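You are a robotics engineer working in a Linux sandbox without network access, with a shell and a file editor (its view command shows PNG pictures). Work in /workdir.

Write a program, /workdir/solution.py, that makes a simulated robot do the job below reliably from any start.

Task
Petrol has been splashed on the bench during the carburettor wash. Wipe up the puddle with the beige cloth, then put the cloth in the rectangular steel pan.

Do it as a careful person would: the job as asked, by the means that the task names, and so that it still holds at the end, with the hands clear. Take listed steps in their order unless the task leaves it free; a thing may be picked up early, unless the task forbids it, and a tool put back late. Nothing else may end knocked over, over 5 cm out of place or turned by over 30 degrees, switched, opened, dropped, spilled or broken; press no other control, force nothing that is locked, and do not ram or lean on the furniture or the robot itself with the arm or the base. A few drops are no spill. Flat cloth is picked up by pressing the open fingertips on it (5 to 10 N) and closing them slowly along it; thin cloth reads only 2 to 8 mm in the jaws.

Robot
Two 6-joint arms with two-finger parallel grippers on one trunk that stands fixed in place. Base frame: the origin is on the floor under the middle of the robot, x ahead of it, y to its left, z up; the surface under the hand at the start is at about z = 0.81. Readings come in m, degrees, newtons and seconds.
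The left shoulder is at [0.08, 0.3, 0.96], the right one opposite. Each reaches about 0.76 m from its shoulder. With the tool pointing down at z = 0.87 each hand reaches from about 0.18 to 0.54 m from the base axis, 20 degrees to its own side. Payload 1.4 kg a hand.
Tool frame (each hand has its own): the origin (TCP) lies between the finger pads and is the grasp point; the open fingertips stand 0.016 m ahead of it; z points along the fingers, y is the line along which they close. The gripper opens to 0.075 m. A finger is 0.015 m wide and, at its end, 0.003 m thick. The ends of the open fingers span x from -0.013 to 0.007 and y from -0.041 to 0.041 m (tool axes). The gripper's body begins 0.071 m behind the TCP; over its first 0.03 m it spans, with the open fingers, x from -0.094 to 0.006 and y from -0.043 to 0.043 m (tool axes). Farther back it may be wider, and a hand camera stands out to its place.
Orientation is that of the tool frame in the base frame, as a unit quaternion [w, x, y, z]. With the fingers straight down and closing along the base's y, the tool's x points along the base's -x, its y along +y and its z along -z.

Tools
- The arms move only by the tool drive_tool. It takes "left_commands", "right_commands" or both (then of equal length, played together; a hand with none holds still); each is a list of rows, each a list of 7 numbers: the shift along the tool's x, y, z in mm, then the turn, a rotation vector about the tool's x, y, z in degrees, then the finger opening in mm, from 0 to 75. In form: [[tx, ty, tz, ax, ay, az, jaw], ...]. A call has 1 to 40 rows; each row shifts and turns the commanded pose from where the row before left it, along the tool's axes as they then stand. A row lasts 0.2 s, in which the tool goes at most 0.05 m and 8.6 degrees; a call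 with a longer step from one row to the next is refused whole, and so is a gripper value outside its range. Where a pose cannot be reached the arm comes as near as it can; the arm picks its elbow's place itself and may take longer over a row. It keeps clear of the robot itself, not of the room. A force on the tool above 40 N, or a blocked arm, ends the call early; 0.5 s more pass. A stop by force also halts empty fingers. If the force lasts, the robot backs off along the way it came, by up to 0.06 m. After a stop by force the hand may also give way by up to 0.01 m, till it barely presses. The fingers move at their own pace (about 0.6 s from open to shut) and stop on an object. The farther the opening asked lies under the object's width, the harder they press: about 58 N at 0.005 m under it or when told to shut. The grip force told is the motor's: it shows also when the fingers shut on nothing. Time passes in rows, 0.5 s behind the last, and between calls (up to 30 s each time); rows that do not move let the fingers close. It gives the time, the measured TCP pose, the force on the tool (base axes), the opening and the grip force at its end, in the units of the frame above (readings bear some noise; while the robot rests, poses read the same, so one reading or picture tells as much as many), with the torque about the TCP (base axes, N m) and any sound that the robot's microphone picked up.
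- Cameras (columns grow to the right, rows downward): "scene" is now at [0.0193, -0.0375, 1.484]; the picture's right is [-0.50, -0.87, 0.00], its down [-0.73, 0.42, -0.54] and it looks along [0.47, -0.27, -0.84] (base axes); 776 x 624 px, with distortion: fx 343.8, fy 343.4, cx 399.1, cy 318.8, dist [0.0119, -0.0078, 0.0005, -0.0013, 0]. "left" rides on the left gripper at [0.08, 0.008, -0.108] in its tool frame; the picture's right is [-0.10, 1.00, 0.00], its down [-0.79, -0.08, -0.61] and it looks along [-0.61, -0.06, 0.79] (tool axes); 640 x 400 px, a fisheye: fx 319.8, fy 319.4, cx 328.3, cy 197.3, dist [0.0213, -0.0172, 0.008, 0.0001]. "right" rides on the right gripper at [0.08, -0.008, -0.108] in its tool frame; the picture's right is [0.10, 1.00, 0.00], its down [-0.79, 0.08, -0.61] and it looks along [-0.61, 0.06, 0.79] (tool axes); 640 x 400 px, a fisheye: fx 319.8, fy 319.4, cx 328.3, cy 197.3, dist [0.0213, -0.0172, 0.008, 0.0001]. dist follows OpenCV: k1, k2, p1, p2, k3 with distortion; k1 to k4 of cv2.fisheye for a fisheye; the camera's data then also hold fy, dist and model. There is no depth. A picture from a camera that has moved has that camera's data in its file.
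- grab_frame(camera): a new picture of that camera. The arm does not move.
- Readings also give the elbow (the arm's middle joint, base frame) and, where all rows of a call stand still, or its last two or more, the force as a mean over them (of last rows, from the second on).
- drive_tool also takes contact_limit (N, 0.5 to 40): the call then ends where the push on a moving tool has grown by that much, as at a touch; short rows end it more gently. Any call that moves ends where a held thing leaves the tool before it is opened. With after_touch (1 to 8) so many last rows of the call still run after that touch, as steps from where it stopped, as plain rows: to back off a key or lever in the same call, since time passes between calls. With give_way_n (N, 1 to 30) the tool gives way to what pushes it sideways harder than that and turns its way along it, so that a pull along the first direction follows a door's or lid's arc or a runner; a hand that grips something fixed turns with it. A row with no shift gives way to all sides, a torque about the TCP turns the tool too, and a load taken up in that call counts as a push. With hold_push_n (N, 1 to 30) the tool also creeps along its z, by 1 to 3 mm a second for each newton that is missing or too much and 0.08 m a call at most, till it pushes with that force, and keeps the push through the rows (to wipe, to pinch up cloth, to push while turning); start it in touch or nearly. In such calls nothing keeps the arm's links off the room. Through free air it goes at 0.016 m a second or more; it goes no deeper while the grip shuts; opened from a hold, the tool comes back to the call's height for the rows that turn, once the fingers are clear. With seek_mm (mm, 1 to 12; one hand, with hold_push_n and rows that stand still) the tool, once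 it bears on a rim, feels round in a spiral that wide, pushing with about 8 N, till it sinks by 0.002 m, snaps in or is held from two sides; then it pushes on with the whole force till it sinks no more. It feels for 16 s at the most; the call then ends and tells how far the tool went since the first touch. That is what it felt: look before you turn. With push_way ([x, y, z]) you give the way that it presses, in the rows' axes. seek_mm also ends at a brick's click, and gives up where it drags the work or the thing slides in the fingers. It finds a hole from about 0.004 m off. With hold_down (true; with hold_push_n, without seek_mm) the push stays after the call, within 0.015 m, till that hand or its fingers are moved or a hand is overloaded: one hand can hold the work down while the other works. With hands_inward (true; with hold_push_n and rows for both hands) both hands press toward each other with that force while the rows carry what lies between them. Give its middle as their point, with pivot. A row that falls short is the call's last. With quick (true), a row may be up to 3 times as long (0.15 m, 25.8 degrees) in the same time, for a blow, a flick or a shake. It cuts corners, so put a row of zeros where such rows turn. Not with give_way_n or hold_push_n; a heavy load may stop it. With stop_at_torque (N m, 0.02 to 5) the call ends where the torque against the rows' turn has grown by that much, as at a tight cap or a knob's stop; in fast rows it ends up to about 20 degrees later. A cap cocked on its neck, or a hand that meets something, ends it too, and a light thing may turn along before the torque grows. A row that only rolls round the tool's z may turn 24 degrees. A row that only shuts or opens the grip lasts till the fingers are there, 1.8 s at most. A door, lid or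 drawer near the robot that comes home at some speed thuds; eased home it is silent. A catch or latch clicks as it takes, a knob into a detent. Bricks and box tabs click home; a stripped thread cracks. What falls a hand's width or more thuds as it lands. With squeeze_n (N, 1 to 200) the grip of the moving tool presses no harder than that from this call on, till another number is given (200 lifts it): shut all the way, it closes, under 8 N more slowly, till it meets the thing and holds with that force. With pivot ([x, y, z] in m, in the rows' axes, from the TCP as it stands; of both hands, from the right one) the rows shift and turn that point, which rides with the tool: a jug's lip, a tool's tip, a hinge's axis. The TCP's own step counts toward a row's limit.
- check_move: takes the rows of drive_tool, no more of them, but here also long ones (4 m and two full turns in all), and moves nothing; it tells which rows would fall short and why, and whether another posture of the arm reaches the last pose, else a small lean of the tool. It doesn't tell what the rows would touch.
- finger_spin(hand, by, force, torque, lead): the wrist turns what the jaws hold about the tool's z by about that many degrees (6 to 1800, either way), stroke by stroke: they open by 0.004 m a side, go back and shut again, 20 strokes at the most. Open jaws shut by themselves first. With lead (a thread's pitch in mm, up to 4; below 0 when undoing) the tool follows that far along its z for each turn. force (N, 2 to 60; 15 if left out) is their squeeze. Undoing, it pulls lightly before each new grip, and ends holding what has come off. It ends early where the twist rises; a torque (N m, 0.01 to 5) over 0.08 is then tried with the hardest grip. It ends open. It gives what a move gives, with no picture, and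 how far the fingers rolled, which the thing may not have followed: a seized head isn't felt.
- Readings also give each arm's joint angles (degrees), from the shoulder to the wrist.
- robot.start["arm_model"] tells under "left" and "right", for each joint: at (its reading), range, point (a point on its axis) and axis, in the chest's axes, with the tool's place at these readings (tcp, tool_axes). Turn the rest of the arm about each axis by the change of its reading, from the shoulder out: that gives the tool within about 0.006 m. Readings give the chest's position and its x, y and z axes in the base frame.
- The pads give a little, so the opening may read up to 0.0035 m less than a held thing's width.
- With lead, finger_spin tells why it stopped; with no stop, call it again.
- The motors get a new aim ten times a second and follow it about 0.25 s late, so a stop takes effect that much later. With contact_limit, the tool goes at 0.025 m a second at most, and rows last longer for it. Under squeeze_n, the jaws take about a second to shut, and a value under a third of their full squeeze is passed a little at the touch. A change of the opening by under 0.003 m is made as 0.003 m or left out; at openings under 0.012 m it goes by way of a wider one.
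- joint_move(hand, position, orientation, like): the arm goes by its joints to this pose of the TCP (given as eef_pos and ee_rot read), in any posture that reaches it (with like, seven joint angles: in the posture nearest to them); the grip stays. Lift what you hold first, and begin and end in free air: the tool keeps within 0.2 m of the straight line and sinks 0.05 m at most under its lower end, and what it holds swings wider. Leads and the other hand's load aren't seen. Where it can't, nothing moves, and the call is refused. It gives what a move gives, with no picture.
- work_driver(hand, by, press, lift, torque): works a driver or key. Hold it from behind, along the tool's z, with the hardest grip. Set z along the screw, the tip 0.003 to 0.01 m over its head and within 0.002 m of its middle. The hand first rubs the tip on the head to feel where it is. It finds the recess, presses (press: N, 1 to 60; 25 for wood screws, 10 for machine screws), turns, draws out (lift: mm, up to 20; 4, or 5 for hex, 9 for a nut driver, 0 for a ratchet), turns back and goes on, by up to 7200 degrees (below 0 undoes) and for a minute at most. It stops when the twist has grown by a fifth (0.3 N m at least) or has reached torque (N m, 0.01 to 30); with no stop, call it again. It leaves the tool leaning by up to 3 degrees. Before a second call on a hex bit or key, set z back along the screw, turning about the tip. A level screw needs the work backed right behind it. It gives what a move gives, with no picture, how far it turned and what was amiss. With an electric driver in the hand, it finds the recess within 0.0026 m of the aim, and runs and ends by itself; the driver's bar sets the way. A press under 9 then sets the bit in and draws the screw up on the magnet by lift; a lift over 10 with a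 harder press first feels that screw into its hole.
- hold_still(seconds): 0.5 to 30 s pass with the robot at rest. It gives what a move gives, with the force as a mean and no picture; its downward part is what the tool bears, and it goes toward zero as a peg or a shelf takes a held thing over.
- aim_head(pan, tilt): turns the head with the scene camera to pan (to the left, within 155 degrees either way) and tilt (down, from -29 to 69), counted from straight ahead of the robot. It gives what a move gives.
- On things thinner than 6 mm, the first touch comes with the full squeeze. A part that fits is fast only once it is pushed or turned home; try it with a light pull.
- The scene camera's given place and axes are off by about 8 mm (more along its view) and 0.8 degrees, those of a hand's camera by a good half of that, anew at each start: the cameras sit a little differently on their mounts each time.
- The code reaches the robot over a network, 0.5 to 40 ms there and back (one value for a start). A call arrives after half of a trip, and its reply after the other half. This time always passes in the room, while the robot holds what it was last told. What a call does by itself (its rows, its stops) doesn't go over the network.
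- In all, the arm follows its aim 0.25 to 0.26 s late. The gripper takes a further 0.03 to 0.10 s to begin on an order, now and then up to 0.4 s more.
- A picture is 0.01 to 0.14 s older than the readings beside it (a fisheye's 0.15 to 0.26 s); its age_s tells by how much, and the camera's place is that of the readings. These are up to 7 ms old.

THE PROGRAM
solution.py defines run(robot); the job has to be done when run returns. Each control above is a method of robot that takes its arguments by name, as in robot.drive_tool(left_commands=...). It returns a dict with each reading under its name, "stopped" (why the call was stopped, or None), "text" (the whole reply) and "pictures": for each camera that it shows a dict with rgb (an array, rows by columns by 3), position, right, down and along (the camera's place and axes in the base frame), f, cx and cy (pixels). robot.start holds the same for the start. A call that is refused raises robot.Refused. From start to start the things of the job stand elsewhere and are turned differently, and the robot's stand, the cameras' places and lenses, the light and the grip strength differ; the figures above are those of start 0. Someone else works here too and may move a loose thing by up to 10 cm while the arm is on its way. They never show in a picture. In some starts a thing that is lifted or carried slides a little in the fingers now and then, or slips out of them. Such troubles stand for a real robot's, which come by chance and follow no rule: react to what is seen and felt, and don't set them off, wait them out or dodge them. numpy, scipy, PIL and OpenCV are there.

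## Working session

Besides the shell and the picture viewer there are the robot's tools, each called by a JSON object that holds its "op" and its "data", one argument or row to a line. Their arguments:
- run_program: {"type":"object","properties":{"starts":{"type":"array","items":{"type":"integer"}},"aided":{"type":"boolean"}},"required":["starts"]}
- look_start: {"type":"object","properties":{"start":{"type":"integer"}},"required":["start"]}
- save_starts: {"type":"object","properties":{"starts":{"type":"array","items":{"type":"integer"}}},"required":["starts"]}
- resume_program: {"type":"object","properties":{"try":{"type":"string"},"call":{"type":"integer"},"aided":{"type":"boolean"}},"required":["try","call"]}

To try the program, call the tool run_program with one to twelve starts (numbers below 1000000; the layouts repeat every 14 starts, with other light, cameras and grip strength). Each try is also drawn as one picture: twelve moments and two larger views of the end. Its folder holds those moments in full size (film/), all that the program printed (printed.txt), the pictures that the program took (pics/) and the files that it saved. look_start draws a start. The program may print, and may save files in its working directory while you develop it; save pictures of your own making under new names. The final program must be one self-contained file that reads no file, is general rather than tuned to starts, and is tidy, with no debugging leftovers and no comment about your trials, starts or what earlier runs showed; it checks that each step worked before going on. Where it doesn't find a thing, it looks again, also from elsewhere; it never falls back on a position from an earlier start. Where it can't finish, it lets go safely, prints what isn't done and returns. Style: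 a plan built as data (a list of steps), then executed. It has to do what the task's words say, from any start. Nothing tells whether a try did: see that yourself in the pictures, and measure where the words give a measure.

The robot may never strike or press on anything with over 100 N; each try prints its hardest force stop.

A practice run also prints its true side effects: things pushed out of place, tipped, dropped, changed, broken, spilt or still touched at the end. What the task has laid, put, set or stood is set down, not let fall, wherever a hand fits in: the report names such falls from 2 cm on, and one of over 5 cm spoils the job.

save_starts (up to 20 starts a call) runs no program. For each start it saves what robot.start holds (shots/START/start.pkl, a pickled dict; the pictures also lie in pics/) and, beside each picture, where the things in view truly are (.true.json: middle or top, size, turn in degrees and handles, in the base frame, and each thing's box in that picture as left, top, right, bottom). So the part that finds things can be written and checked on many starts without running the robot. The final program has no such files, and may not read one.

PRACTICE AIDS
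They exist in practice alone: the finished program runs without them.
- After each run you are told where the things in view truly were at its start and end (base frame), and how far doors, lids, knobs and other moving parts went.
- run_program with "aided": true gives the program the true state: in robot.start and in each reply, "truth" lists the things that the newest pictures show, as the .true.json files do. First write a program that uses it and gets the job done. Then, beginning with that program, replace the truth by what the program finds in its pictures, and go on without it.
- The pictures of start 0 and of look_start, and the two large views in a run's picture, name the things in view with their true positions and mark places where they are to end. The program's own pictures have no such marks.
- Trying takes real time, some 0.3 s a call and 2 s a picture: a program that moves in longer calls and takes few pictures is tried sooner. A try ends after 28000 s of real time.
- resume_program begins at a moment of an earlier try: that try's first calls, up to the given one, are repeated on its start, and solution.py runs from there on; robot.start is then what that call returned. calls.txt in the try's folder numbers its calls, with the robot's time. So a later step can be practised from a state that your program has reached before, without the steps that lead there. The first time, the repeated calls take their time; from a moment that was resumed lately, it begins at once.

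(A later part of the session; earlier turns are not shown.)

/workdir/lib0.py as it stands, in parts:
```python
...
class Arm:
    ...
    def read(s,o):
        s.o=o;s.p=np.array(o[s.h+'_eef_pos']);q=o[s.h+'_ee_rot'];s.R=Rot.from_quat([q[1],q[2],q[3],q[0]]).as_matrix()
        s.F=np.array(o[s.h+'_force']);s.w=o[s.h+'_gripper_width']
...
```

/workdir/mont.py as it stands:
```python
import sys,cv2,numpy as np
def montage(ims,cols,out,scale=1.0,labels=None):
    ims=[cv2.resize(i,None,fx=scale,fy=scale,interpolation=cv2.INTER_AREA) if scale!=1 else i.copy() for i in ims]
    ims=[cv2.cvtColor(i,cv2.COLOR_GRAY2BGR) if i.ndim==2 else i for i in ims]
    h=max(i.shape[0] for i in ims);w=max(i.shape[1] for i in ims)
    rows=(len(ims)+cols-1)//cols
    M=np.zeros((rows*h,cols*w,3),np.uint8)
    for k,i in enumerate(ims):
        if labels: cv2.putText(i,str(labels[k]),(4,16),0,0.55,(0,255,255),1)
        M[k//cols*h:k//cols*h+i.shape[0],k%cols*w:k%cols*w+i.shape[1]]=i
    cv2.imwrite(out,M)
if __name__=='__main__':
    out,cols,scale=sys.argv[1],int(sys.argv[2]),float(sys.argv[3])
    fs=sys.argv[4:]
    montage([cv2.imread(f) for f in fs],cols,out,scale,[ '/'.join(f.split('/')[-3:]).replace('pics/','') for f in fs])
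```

View /workdir/viz/a.png

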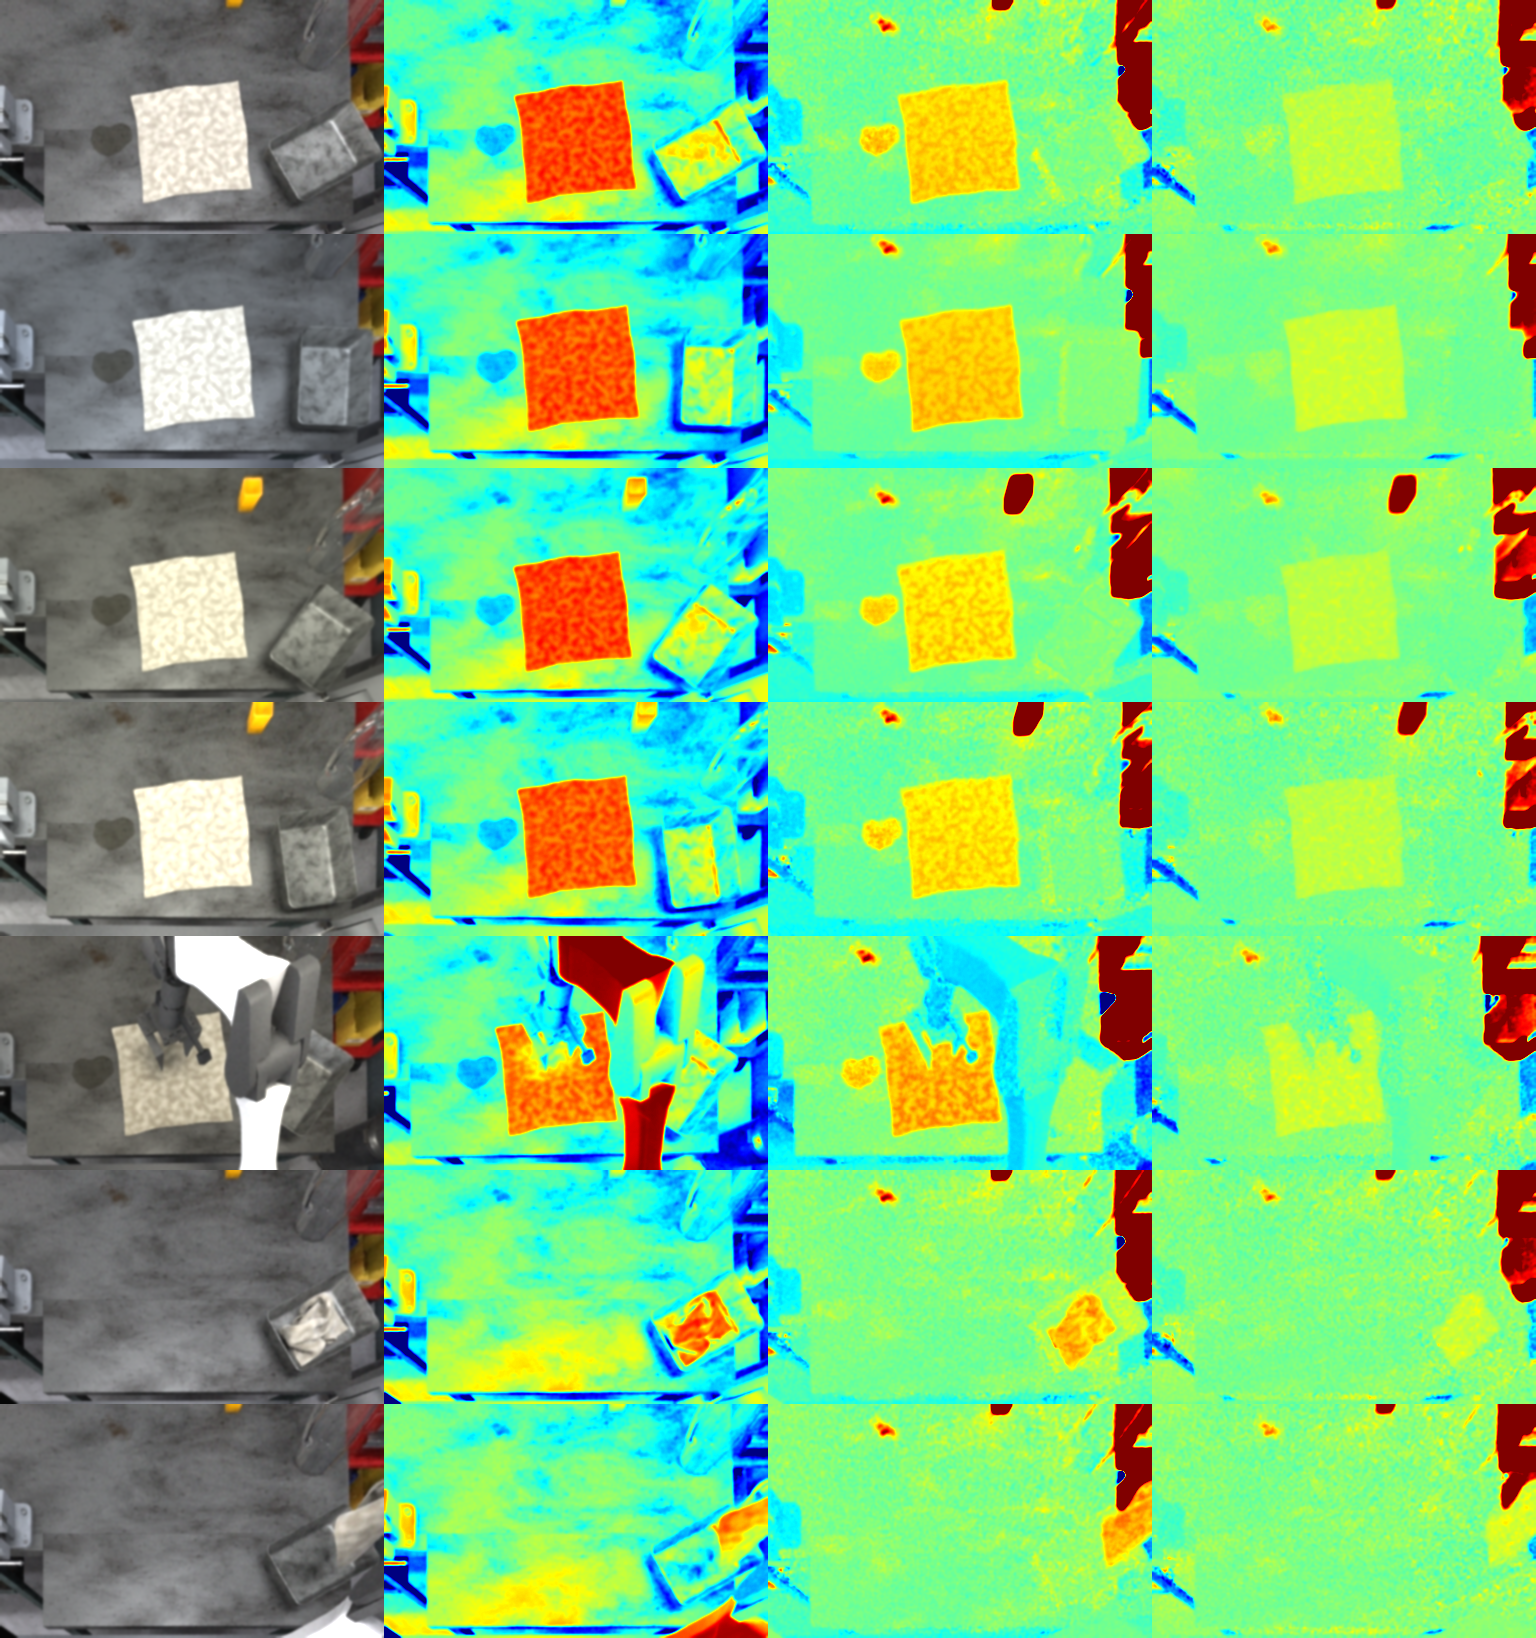

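```bash
cd /workdir; cat > p_head.py <<'E'
"""Wipe the petrol puddle off the bench with the cloth, then put the cloth in the steel pan.

The head camera finds the things; the right arm does the work. Lengths are in metres and
angles in degrees, in the robot's base frame.
"""
from collections import namedtuple

import cv2
import numpy as np
from scipy import ndimage
from scipy.spatial.transform import Rotation

# The bench and the things on it.
BENCH_Z = 0.81
PAN_LENGTH, PAN_WIDTH, PAN_HEIGHT = 0.26, 0.19, 0.06
RIM_Z = BENCH_Z + PAN_HEIGHT

# The robot.
ARM_ROOT = {"left": np.array([0.06, 0.3]), "right": np.array([0.06, -0.3])}
SHOULDER_OUT, SHOULDER_Z = 0.02, 0.96
UPPER_ARM, FOREARM = 0.264, 0.252
WRIST_IN_TOOL = np.array([-0.044, 0.0, -0.24])
CAMERA_IN_TOOL = np.array([0.08, 0.0, -0.108])
TIP_AHEAD = 0.016
JAW_OPEN = 75.0

# The map of the bench: rows run along x, columns along y.
CELL = 0.002
MAP_X, MAP_Y = np.meshgrid(np.arange(0.08, 0.84, CELL), np.arange(-0.86, 0.44, CELL), indexing="ij")
MAP_XY = np.stack([MAP_X, MAP_Y], axis=-1)

E
cat > p_vis.py <<'E'

# ---------------------------------------------------------------- seeing

Cloth = namedtuple("Cloth", "mask middle area")
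Pan = namedtuple("Pan", "middle yaw score")


def disc(radius):
    size = 2 * int(round(radius / CELL)) + 1
    return cv2.getStructuringElement(cv2.MORPH_ELLIPSE, (size, size))


def morph(mask, operation, radius):
    return cv2.morphologyEx(mask.astype(np.uint8), operation, disc(radius)) > 0


def area_of(mask):
    return float(mask.sum()) * CELL ** 2


def largest_patch(mask):
    labels, count = ndimage.label(mask)
    if count == 0:
        return mask
    return labels == 1 + np.argmax(np.bincount(labels.ravel())[1:])


def tool_pose(readings, hand):
    w, x, y, z = readings[hand + "_ee_rot"]
    return np.array(readings[hand + "_eef_pos"]), Rotation.from_quat([x, y, z, w]).as_matrix()


def arm_spheres(readings):
    """Spheres (middle, radius) that enclose both arms."""
    spheres = []
    for hand, root in ARM_ROOT.items():
        tcp, axes = tool_pose(readings, hand)
        shoulder, elbow = np.append(root, SHOULDER_Z), np.array(readings[hand + "_elbow"])
        wrist, palm = tcp + axes @ WRIST_IN_TOOL, tcp + axes @ [-0.044, 0.0, -0.1]
        links = [(shoulder, elbow, 0.055, 0.075), (elbow, wrist, 0.08, 0.05), (wrist, palm, 0.08, 0.08),
                 (palm, tcp, 0.08, 0.05), (palm, tcp + axes @ CAMERA_IN_TOOL, 0.03, 0.03)]
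        for a, b, thick_a, thick_b in links:
            spheres += [(a + t * (b - a), thick_a + t * (thick_b - thick_a)) for t in np.linspace(0, 1, 7)]
    return spheres


class View:
    """A head-camera picture laid out on a level plane, with its colours taken relative to the bench."""

    def __init__(self, camera, spheres, height):
        rays = np.dstack([MAP_X, MAP_Y, np.full_like(MAP_X, height)]) - camera["position"]
        self.eye = np.array(camera["position"])
        self.rgb, self.seen = self.sample(camera, rays)
        rays /= np.linalg.norm(rays, axis=-1, keepdims=True)
        for middle, radius in spheres:
            offset = middle - self.eye
            self.seen &= rays @ offset < np.sqrt(max(offset @ offset - radius ** 2, 0.0))
        red, green, blue = cv2.split(cv2.GaussianBlur(self.rgb, (0, 0), 0.004 / CELL) + 4.0)
        light = np.log((red + green + blue) / 3)
        yellow = np.log((red + green) / 2 / blue)
        redness = np.log(red / green)
        bench = self.seen & (MAP_X > 0.24) & (np.abs(MAP_Y + 0.15) < 0.4)
        if bench.any():
            low, high = np.percentile(light[bench], [15, 65])
            bench &= (light >= low) & (light <= high)
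            light, yellow, redness = (m - np.median(m[bench]) for m in (light, yellow, redness))
        self.light = light
        gaudy = morph((yellow > 0.3) | (redness > 0.15), cv2.MORPH_DILATE, 0.006)
        self.tinted = (yellow > 0.05) & (np.abs(redness) < 0.08) & ~gaudy
        self.gaudy = gaudy

    @staticmethod
    def sample(camera, rays):
        """The picture's colour along each ray, and whether the ray lies in the picture."""
        depth = np.maximum(rays @ camera["along"], 1e-3)
        a, b = rays @ camera["right"] / depth, rays @ camera["down"] / depth
        k1, k2, p1, p2, k3 = camera["dist"]
        r2 = np.minimum(a * a + b * b, 4.0)
        stretch = 1 + r2 * (k1 + r2 * (k2 + r2 * k3))
        u = camera["cx"] + camera["f"] * (a * stretch + 2 * p1 * a * b + p2 * (r2 + 2 * a * a))
        v = camera["cy"] + camera["fy"] * (b * stretch + p1 * (r2 + 2 * b * b) + 2 * p2 * a * b)
        rows, columns = camera["rgb"].shape[:2]
        inside = (r2 < 4.0) & (u > 2) & (u < columns - 3) & (v > 2) & (v < rows - 3)
        rgb = cv2.remap(np.asarray(camera["rgb"], np.float32), u.astype(np.float32), v.astype(np.float32),
                        cv2.INTER_CUBIC, borderMode=cv2.BORDER_REPLICATE)
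        return np.clip(rgb, 0, 255), inside


def cloth_cells(view):
    """Beige is yellower and lighter than the bench."""
    beige = morph(view.tinted & (view.light > 0.1) & view.seen, cv2.MORPH_OPEN, 0.004)
    return ndimage.binary_fill_holes(morph(beige, cv2.MORPH_CLOSE, 0.01))


def find_cloth(view):
    mask = largest_patch(cloth_cells(view))
    if area_of(mask) < 0.004:
        return None
    return Cloth(mask, MAP_XY[mask].mean(axis=0), area_of(mask))


def find_petrol(view, region, least_area):
    """The wet cells in a region, yellower and darker than the bench round them, or None."""
    blocked = morph(cloth_cells(view) | view.gaudy, cv2.MORPH_DILATE, 0.01)
    free = view.seen & ~blocked
    dry = (free & ~view.tinted).astype(np.float32)
    blur = 0.04 / CELL
    around = ndimage.gaussian_filter(view.light * dry, blur) / (ndimage.gaussian_filter(dry, blur) + 1e-6)
    wet = view.tinted & (view.light < around - 0.12) & free & region
    wet = morph(morph(wet, cv2.MORPH_CLOSE, 0.004), cv2.MORPH_OPEN, 0.004)
    patch = largest_patch(wet)
    if area_of(patch) < least_area:
        return None
    return wet & morph(patch, cv2.MORPH_DILATE, 0.05)


def pan_outline(pan, margin=0.0):
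    """The cells within the pan's rim, grown by a margin."""
    c, s = np.cos(np.radians(pan.yaw)), np.sin(np.radians(pan.yaw))
    offset = MAP_XY - pan.middle
    return (np.abs(offset @ [c, s]) < PAN_LENGTH / 2 + margin) & (np.abs(offset @ [-s, c]) < PAN_WIDTH / 2 + margin)


def find_pan(view):
    """Fit the pan's rim, a rectangle of thin bright lines, in a view laid out at rim height."""
    light = np.log(view.rgb.mean(axis=-1) + 8.0)
    weight = (view.seen & ~view.gaudy).astype(np.float32)
    size = int(np.hypot(*MAP_X.shape))
    centre = (np.array(MAP_X.shape[::-1]) - 1) / 2
    half = (np.array([PAN_LENGTH, PAN_WIDTH]) / 2 - 0.001) / CELL

    def shifted(image, by, axis):
        return cv2.warpAffine(image, np.float32([[1, 0, by * axis], [0, 1, by * (1 - axis)]]), (size, size))

    def fit(yaw):
        turn = cv2.getRotationMatrix2D(tuple(centre), -yaw, 1.0)
        turn[:, 2] += size / 2 - centre
        image, usable = (cv2.warpAffine(m, turn, (size, size)) for m in (light, weight))
        sides = []
        for axis in (0, 1):
            blur = (0.8, 3.0) if axis else (3.0, 0.8)
            smooth = cv2.GaussianBlur(image, (0, 0), sigmaX=blur[0], sigmaY=blur[1])
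            ridge = smooth - (shifted(smooth, 2, axis) + shifted(smooth, -2, axis)) / 2
            ridge = np.tanh(ridge / 0.04) * (usable > 0.99)
            ridge = cv2.dilate(ridge, np.ones((1, 3) if axis else (3, 1), np.uint8))
            run = int(2 * (half[1 - axis] - 0.018 / CELL))
            line = cv2.blur(ridge, (1, run) if axis else (run, 1))
            sides += [shifted(line, half[axis], axis), shifted(line, -half[axis], axis)]
        score = (sum(sides) - np.maximum.reduce(sides)) / 3
        row, column = np.unravel_index(np.argmax(score), score.shape)
        y, x = cv2.invertAffineTransform(turn) @ [column, row, 1.0]
        return Pan(MAP_XY[0, 0] + CELL * np.array([x, y]), float(yaw), float(score[row, column]))

    rough = max((fit(yaw) for yaw in np.arange(0.0, 180.0, 2.0)), key=lambda pan: pan.score)
    return max((fit(rough.yaw + step) for step in (-1.0, 0.0, 1.0)), key=lambda pan: pan.score)

E
cat > tvis.py <<'E'
import pickle,time,glob,sys
exec(open('p_head.py').read()+open('p_vis.py').read())
from mont import montage
from geo import loadpic
def tr(o,n): return [t for t in o['truth'] if n in t['name']][0]
def show(v,masks):
    im=np.clip(v.rgb*1.5,0,255).astype(np.uint8)[:,:,::-1].copy(); im[~v.seen]//=2
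    for m,c in masks:
        if m is not None: cv2.drawContours(im,cv2.findContours(m.astype(np.uint8),cv2.RETR_LIST,cv2.CHAIN_APPROX_NONE)[0],-1,c,1)
    return im[::-1,::-1].copy()
if __name__=='__main__':
  ims=[]
  for f in sorted(glob.glob('runs/006_*/data.pkl')):
    D=pickle.load(open(f,'rb')); T=tr(D['start'],'pan'); C=tr(D['start'],'cloth')
    print(f[5:16],end=' ')
    for key in ['look','pan']:
        o=D[key]; sp=arm_spheres(o)
        t=time.time()
        v=View(o['pictures']['scene'],sp,RIM_Z); p=find_pan(v)
        print(key,'pan err',((p.middle-T['centre'][:2])*1000).round(),'yaw',(p.yaw-T['yaw']+90)%180-90,'s %.2f'%p.score,'%.1fs'%(time.time()-t),end=' | ')
        if key=='look':
            vb=View(o['pictures']['scene'],sp,BENCH_Z); c=find_cloth(vb); w=find_petrol(vb,~pan_outline(p,0.05),0.0005)
            print('cloth',((c.middle-C['centre'][:2])*1000).round(),'%.4f'%c.area,'puddle',MAP_XY[w].mean(0).round(3),'%.4f'%area_of(w),end=' | ')
    print()
    o=D['cloth']; vc=View(o['pictures']['scene'],arm_spheres(o),BENCH_Z)
    if len(ims)<12: ims+=[show(vb,[(c.mask,(0,255,0)),(w,(0,0,255))]),show(vc,[(cloth_cells(vc),(0,255,0))]),show(v,[(pan_outline(p),(255,0,0))])]
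  montage(ims,3,'viz/a.png',0.9)
E
python3 tvis.py
```

```text
006_start0/ look pan err [-11.  -4.] yaw 1.0 s 0.79 2.1s | cloth [-11.  -3.] 0.1062 puddle [0.434 0.068] 0.0082 | pan pan err [-104.  858.] yaw 61.0 s 0.68 1.8s | 
006_start1/ look pan err [-85. 630.] yaw -37.0 s 0.67 1.8s | cloth [-7. -3.] 0.1018 puddle [0.453 0.059] 0.0056 | pan pan err [-85. 630.] yaw -37.0 s 0.67 1.8s | 
006_start10 look pan err [11. 16.] yaw 0.0 s 0.81 1.9s | cloth [18. 13.] 0.1089 puddle [0.464 0.086] 0.0081 | pan pan err [ 9. 16.] yaw 0.0 s 0.77 1.9s | 
006_start11 look pan err [ 9. -7.] yaw 0.0 s 0.74 1.9s | cloth [12. -7.] 0.1090 puddle [0.459 0.068] 0.0083 | pan pan err [-50. 646.] yaw -17.0 s 0.61 2.0s | 
006_start12 look pan err [-78. 874.] yaw -3.0 s 0.72 1.9s | cloth [8. 3.] 0.1071 puddle [0.458 0.073] 0.0080 | pan pan err [-79. 872.] yaw 0.0 s 0.69 1.9s | 
006_start2/ look pan err [-0.  4.] yaw 1.0 s 0.85 1.9s | cloth [1. 2.] 0.1079 puddle [0.444 0.123] 0.0082 | pan pan err [-1.  2.] yaw 1.0 s 0.79 2.4s | 
006_start3/ look pan err [-85. 870.] yaw 2.0 s 0.59 1.9s | cloth [ 11. -11.] 0.1121 puddle [0.456 0.064] 0.0083 | pan pan err [-63. 676.] yaw 1.0 s 0.58 1.9s | 
006_start4/ look pan err [  2. 864.] yaw -80.0 s 0.70 1.9s | cloth [4. 1.] 0.1058 puddle [0.451 0.07 ] 0.0078 | pan pan err [  2. 864.] yaw -80.0 s 0.73 2.0s | 
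006_start5/ look pan err [40. 43.] yaw -89.0 s 0.69 2.1s | cloth [9. 0.] 0.1065 puddle [0.452 0.071] 0.0080 | pan pan err [40. 43.] yaw -89.0 s 0.69 2.0s | 
006_start6/ look pan err [-59. 637.] yaw -52.0 s 0.66 2.6s | cloth [-16.   4.] 0.1014 puddle [0.439 0.067] 0.0053 | pan pan err [-59. 637.] yaw -52.0 s 0.65 2.0s | 
006_start7/ look pan err [ 3. -4.] yaw -2.0 s 0.71 2.1s | cloth [ 10. -10.] 0.1069 puddle [0.457 0.061] 0.0081 | pan pan err [-32. 639.] yaw -10.0 s 0.63 2.2s | 
006_start8/ look pan err [-3.  1.] yaw -1.0 s 0.78 2.0s | cloth [ 4. -2.] 0.1062 puddle [0.45  0.118] 0.0082 | pan pan err [-3.  1.] yaw -1.0 s 0.65 1.9s | 
```

View /workdir/viz/a.png

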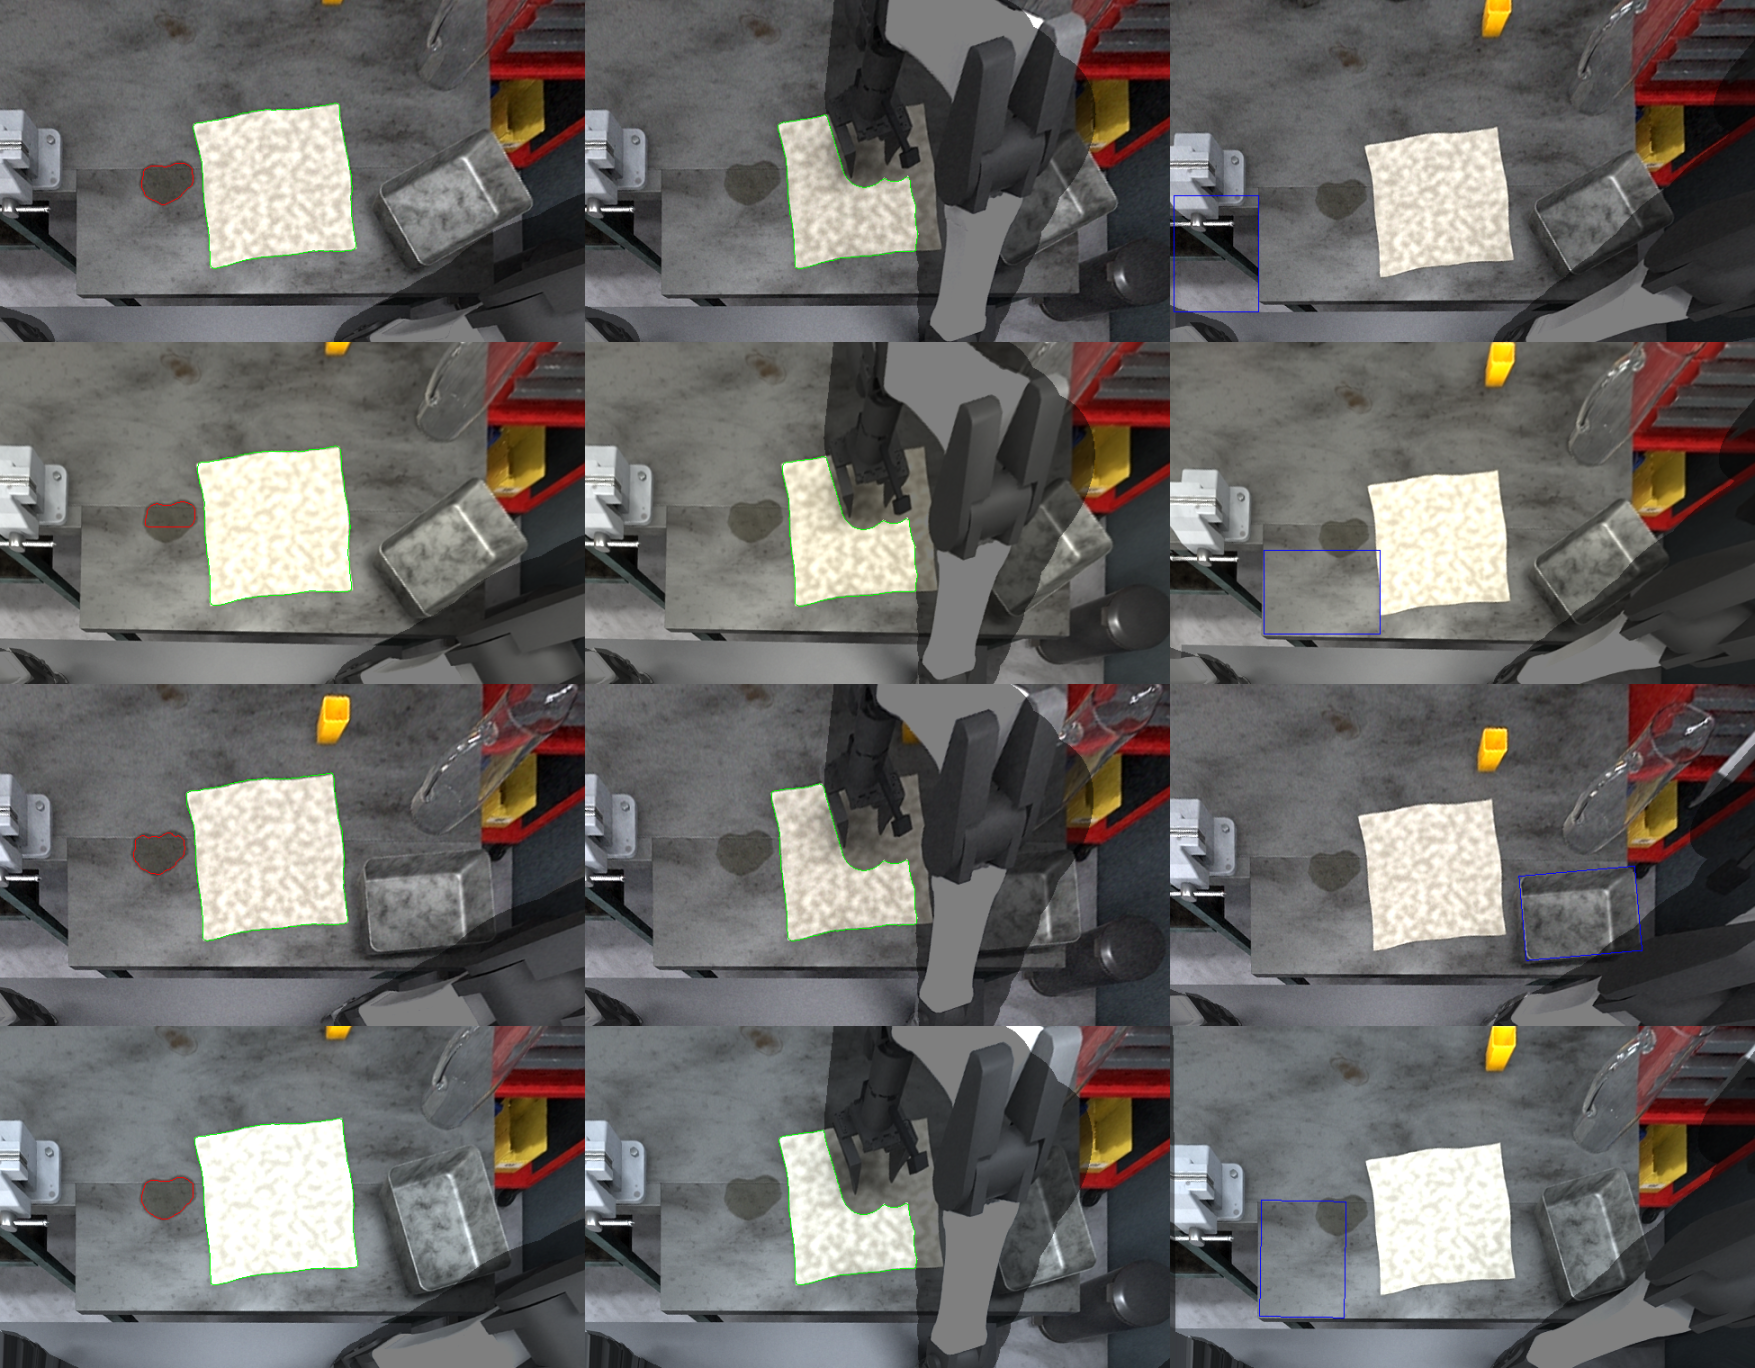

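```bash
cd /workdir; cat > t2.py <<'E'
from tvis import *
ims=[]
for s in [1,3,4,5,6,12]:
    D=pickle.load(open(f'runs/006_start{s}/data.pkl','rb')); T=tr(D['start'],'pan')
    o=D['look']; cam=o['pictures']['scene']
    for z in (RIM_Z,0.813):
        a=np.radians(T['yaw']); U,V=np.meshgrid(np.arange(-.18,.18,.001),np.arange(-.14,.14,.001))
        P=np.dstack([T['centre'][0]+U*np.cos(a)-V*np.sin(a),T['centre'][1]+U*np.sin(a)+V*np.cos(a),np.full_like(U,z)])
        rgb,_=View.sample(cam,P-cam['position'])
        L=np.log(rgb.mean(-1)+8)
        im=np.clip(rgb*1.7,0,255).astype(np.uint8)[:,:,::-1].copy()
        ims.append(im)
        out=[]
        for ax in (0,1):
            sm=ndimage.gaussian_filter(L,(1,6) if ax==0 else (6,1))
            d=4 if z>0.85 else 7
            out.append(np.minimum(sm-np.roll(sm,d,ax),sm-np.roll(sm,-d,ax)))
        r=np.clip(np.dstack([out[0],out[1],out[1]])*2000,0,255).astype(np.uint8)
        ims.append(r)
montage(ims,4,'viz/a.png',1)
E
python3 t2.py
```

```text
(no output)
```

View /workdir/viz/a.png

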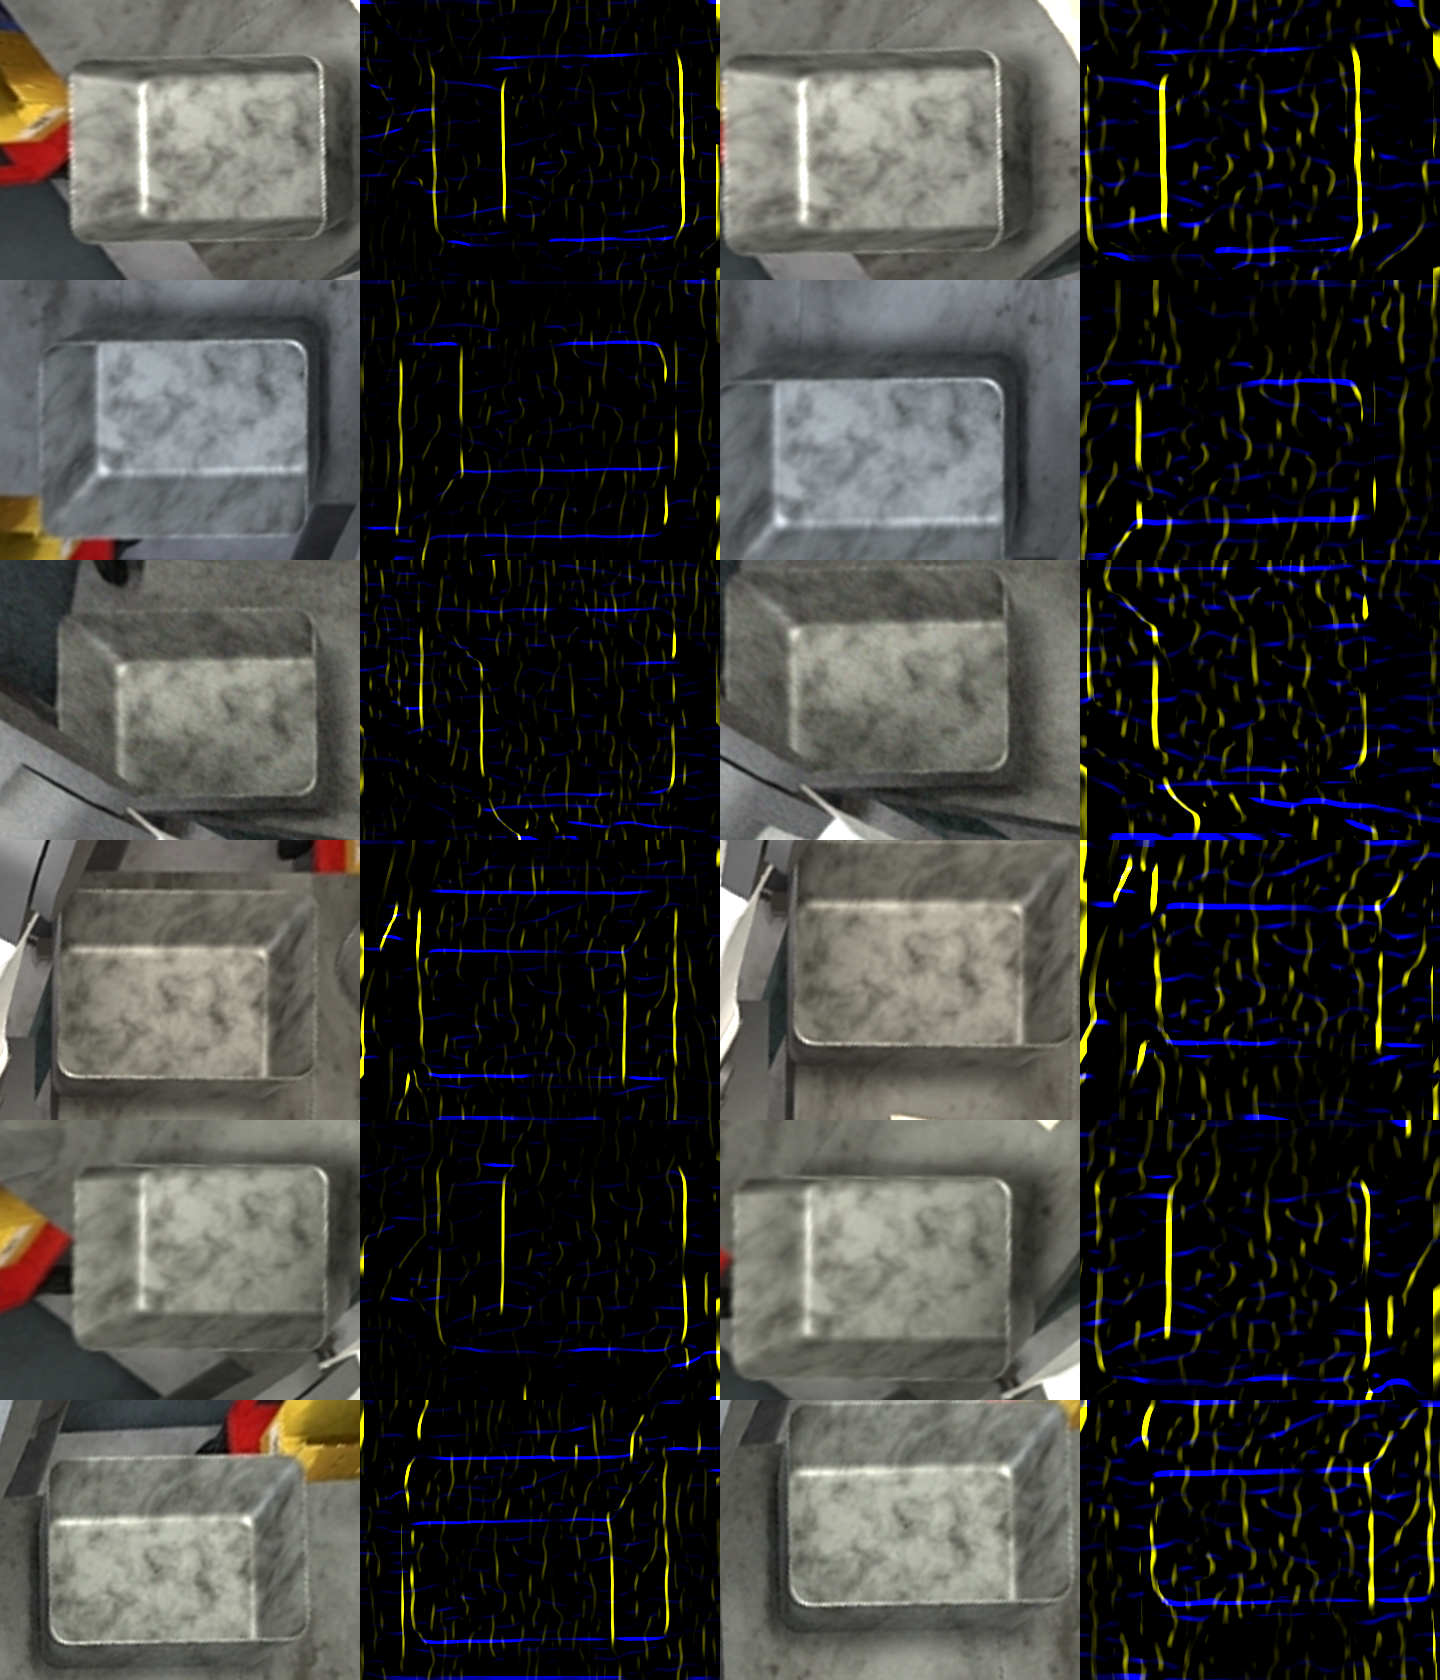

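```bash
cd /workdir; python3 - <<'E'
s=open('p_vis.py').read()
i=s.index('def find_pan(view)')
s=s[:i]+'''def fit_pan(view, light, usable, around, spread, yaw):
    """The best place within `spread` of `around` for a pan turned by `yaw`.

    The rim shows as four thin bright lines. Inside them, shifted toward the camera, the floor
    shows as a rectangle that is lighter than the walls.
    """
    c, s = np.cos(np.radians(yaw)), np.sin(np.radians(yaw))
    axes = np.array([[c, s], [-s, c]])
    radius = int((spread + PAN_LENGTH / 2 + 0.02) / CELL)
    warp = np.column_stack([axes.T, (around - MAP_XY[0, 0]) / CELL - radius * axes.sum(axis=0)])[::-1]
    image, known = (cv2.warpAffine(m, warp, (2 * radius + 1,) * 2, flags=cv2.INTER_LINEAR | cv2.WARP_INVERSE_MAP).T
                    for m in (light, usable))
    steps = np.arange(-int(spread / CELL), int(spread / CELL) + 1)
    eye = axes @ (view.eye[:2] - around) / CELL
    shrink = (view.eye[2] - RIM_Z) / (view.eye[2] - BENCH_Z - 0.005)
    rim, floor = [], []
    for axis, half in enumerate(np.array([PAN_LENGTH, PAN_WIDTH]) / 2):
        top = [steps + side * (half - 0.003) / CELL for side in (-1, 1)]
        low = [eye[axis] + (steps + side * (half - 0.016) / CELL - eye[axis]) * shrink for side in (-1, 1)]
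        rim.append([np.rint(radius + edge).astype(int) for edge in top])
        floor.append([np.rint(radius + np.clip(edge, *top)).astype(int) for edge in low])

    def along(evidence, hidden, rows, ends):
        """Mean evidence on the lines at `rows` between `ends`, leaving out the round corners."""
        evidence = cv2.dilate(np.where(hidden, 0.2, evidence).astype(np.float32), np.ones((3, 1), np.uint8))
        total, first, last = np.cumsum(evidence, axis=1)[rows], ends[0] + 6, ends[1] - 6
        return (total[:, last] - total[:, first]) / np.maximum(last - first, 1)

    score = 0.0
    for axis in (0, 1):
        smooth = cv2.GaussianBlur(np.ascontiguousarray(image.T if axis else image), (0, 0), sigmaX=3.0, sigmaY=0.7)
        hidden = (known.T if axis else known) < 0.99
        for end, side in enumerate((-1, 1)):
            outside, inside = (np.roll(smooth, -way * 2, axis=0) for way in (side, -side))
            ridge = np.tanh((smooth - (outside + inside) / 2) / 0.04)
            step = np.tanh((inside - np.roll(outside, -side, axis=0)) / 0.15)
            fit = (along(ridge, hidden, rim[axis][end], rim[1 - axis])
                   + along(step, hidden, floor[axis][end], floor[1 - axis])) / 8
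            score = score + (fit.T if axis else fit)
    best = np.unravel_index(np.argmax(score), score.shape)
    return Pan(around + CELL * steps[list(best)] @ axes, float(yaw), float(score[best]))


def find_pan(view, around, spread):
    """The best fit of the pan in a view laid out at rim height."""
    light = np.log(view.rgb.mean(axis=-1) + 8.0)
    usable = (view.seen & ~morph(cloth_cells(view), cv2.MORPH_DILATE, 0.006)).astype(np.float32)
    rough = max((fit_pan(view, light, usable, around, spread, yaw) for yaw in range(0, 180, 3)),
                key=lambda pan: pan.score)
    return max((fit_pan(view, light, usable, rough.middle, 0.01, rough.yaw + turn) for turn in range(-2, 3)),
               key=lambda pan: pan.score)

'''
s=s.replace('''[(shoulder, elbow, 0.055, 0.075), (elbow, wrist, 0.08, 0.05), (wrist, palm, 0.08, 0.08),
                 (palm, tcp, 0.08, 0.05)''','''[(shoulder, elbow, 0.04, 0.06), (elbow, wrist, 0.065, 0.045), (wrist, palm, 0.065, 0.065),
                 (palm, tcp, 0.07, 0.045)''')
open('p_vis.py','w').write(s)
s=open('tvis.py').read()
s=s.replace("p=find_pan(v)","p=find_pan(v,np.array([0.4,-0.3]),0.36); v2=View(o['pictures']['scene'],sp,RIM_Z); v2.seen&=~pan_outline(p,0.012); p2=find_pan(v2,np.array([0.4,-0.3]),0.36)").replace("'s %.2f'%p.score","'s %.2f/%.2f'%(p.score,p2.score)")
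open('tvis.py','w').write(s)
E
python3 tvis.py
```

```text
006_start0/ look pan err [-10.  -5.] yaw 0.0 s 0.96/0.52 2.4s | cloth [-11.  -3.] 0.1062 puddle [0.434 0.068] 0.0082 | pan pan err [-9. -4.] yaw 2.0 s 0.91/0.52 2.4s | 
006_start1/ look pan err [-16.   9.] yaw -2.0 s 0.99/0.50 2.4s | cloth [-7. -3.] 0.1018 puddle [0.442 0.062] 0.0077 | pan pan err [-16.   9.] yaw -1.0 s 0.89/0.50 2.3s | 
006_start10 look pan err [ 9. 19.] yaw 0.0 s 0.99/0.51 2.4s | cloth [18. 13.] 0.1089 puddle [0.464 0.086] 0.0081 | pan pan err [10. 17.] yaw 0.0 s 0.98/0.50 2.3s | 
006_start11 look pan err [  5. -10.] yaw 1.0 s 0.95/0.52 2.3s | cloth [12. -7.] 0.1090 puddle [0.459 0.068] 0.0083 | pan pan err [ 9. -9.] yaw 0.0 s 0.86/0.51 2.3s | 
006_start12 look pan err [-3.  8.] yaw -2.0 s 0.98/0.52 2.2s | cloth [8. 3.] 0.1071 puddle [0.458 0.073] 0.0080 | pan pan err [-1. 10.] yaw -2.0 s 0.85/0.53 2.3s | 
006_start2/ look pan err [2. 1.] yaw 1.0 s 0.96/0.63 2.3s | cloth [1. 2.] 0.1079 puddle [0.444 0.123] 0.0082 | pan pan err [2. 1.] yaw 1.0 s 0.92/0.61 2.2s | 
006_start3/ look pan err [  8. -21.] yaw 1.0 s 0.79/0.53 2.5s | cloth [ 11. -11.] 0.1121 puddle [0.456 0.064] 0.0083 | pan pan err [ 11. -17.] yaw -1.0 s 0.68/0.48 2.6s | 
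006_start4/ look pan err [-1.  7.] yaw 1.0 s 0.81/0.52 2.5s | cloth [4. 1.] 0.1058 puddle [0.451 0.07 ] 0.0078 | pan pan err [-0.  9.] yaw 0.0 s 0.80/0.52 2.4s | 
006_start5/ look pan err [5. 4.] yaw 0.0 s 0.94/0.52 2.5s | cloth [9. 0.] 0.1065 puddle [0.452 0.071] 0.0080 | pan pan err [5. 6.] yaw 0.0 s 0.94/0.51 2.7s | 
006_start6/ look pan err [-14.  13.] yaw 0.0 s 0.91/0.46 2.6s | cloth [-16.   4.] 0.1014 puddle [0.428 0.069] 0.0076 | pan pan err [-13.  15.] yaw 0.0 s 0.82/0.45 2.7s | 
006_start7/ look pan err [ 1. -6.] yaw -2.0 s 0.97/0.55 2.7s | cloth [ 10. -10.] 0.1069 puddle [0.457 0.061] 0.0081 | pan pan err [ 3. -5.] yaw -2.0 s 0.89/0.53 2.7s | 
006_start8/ look pan err [-1.  1.] yaw -1.0 s 0.98/0.55 2.7s | cloth [ 4. -2.] 0.1062 puddle [0.45  0.118] 0.0082 | pan pan err [-1.  1.] yaw -1.0 s 0.94/0.54 2.9s | 
```

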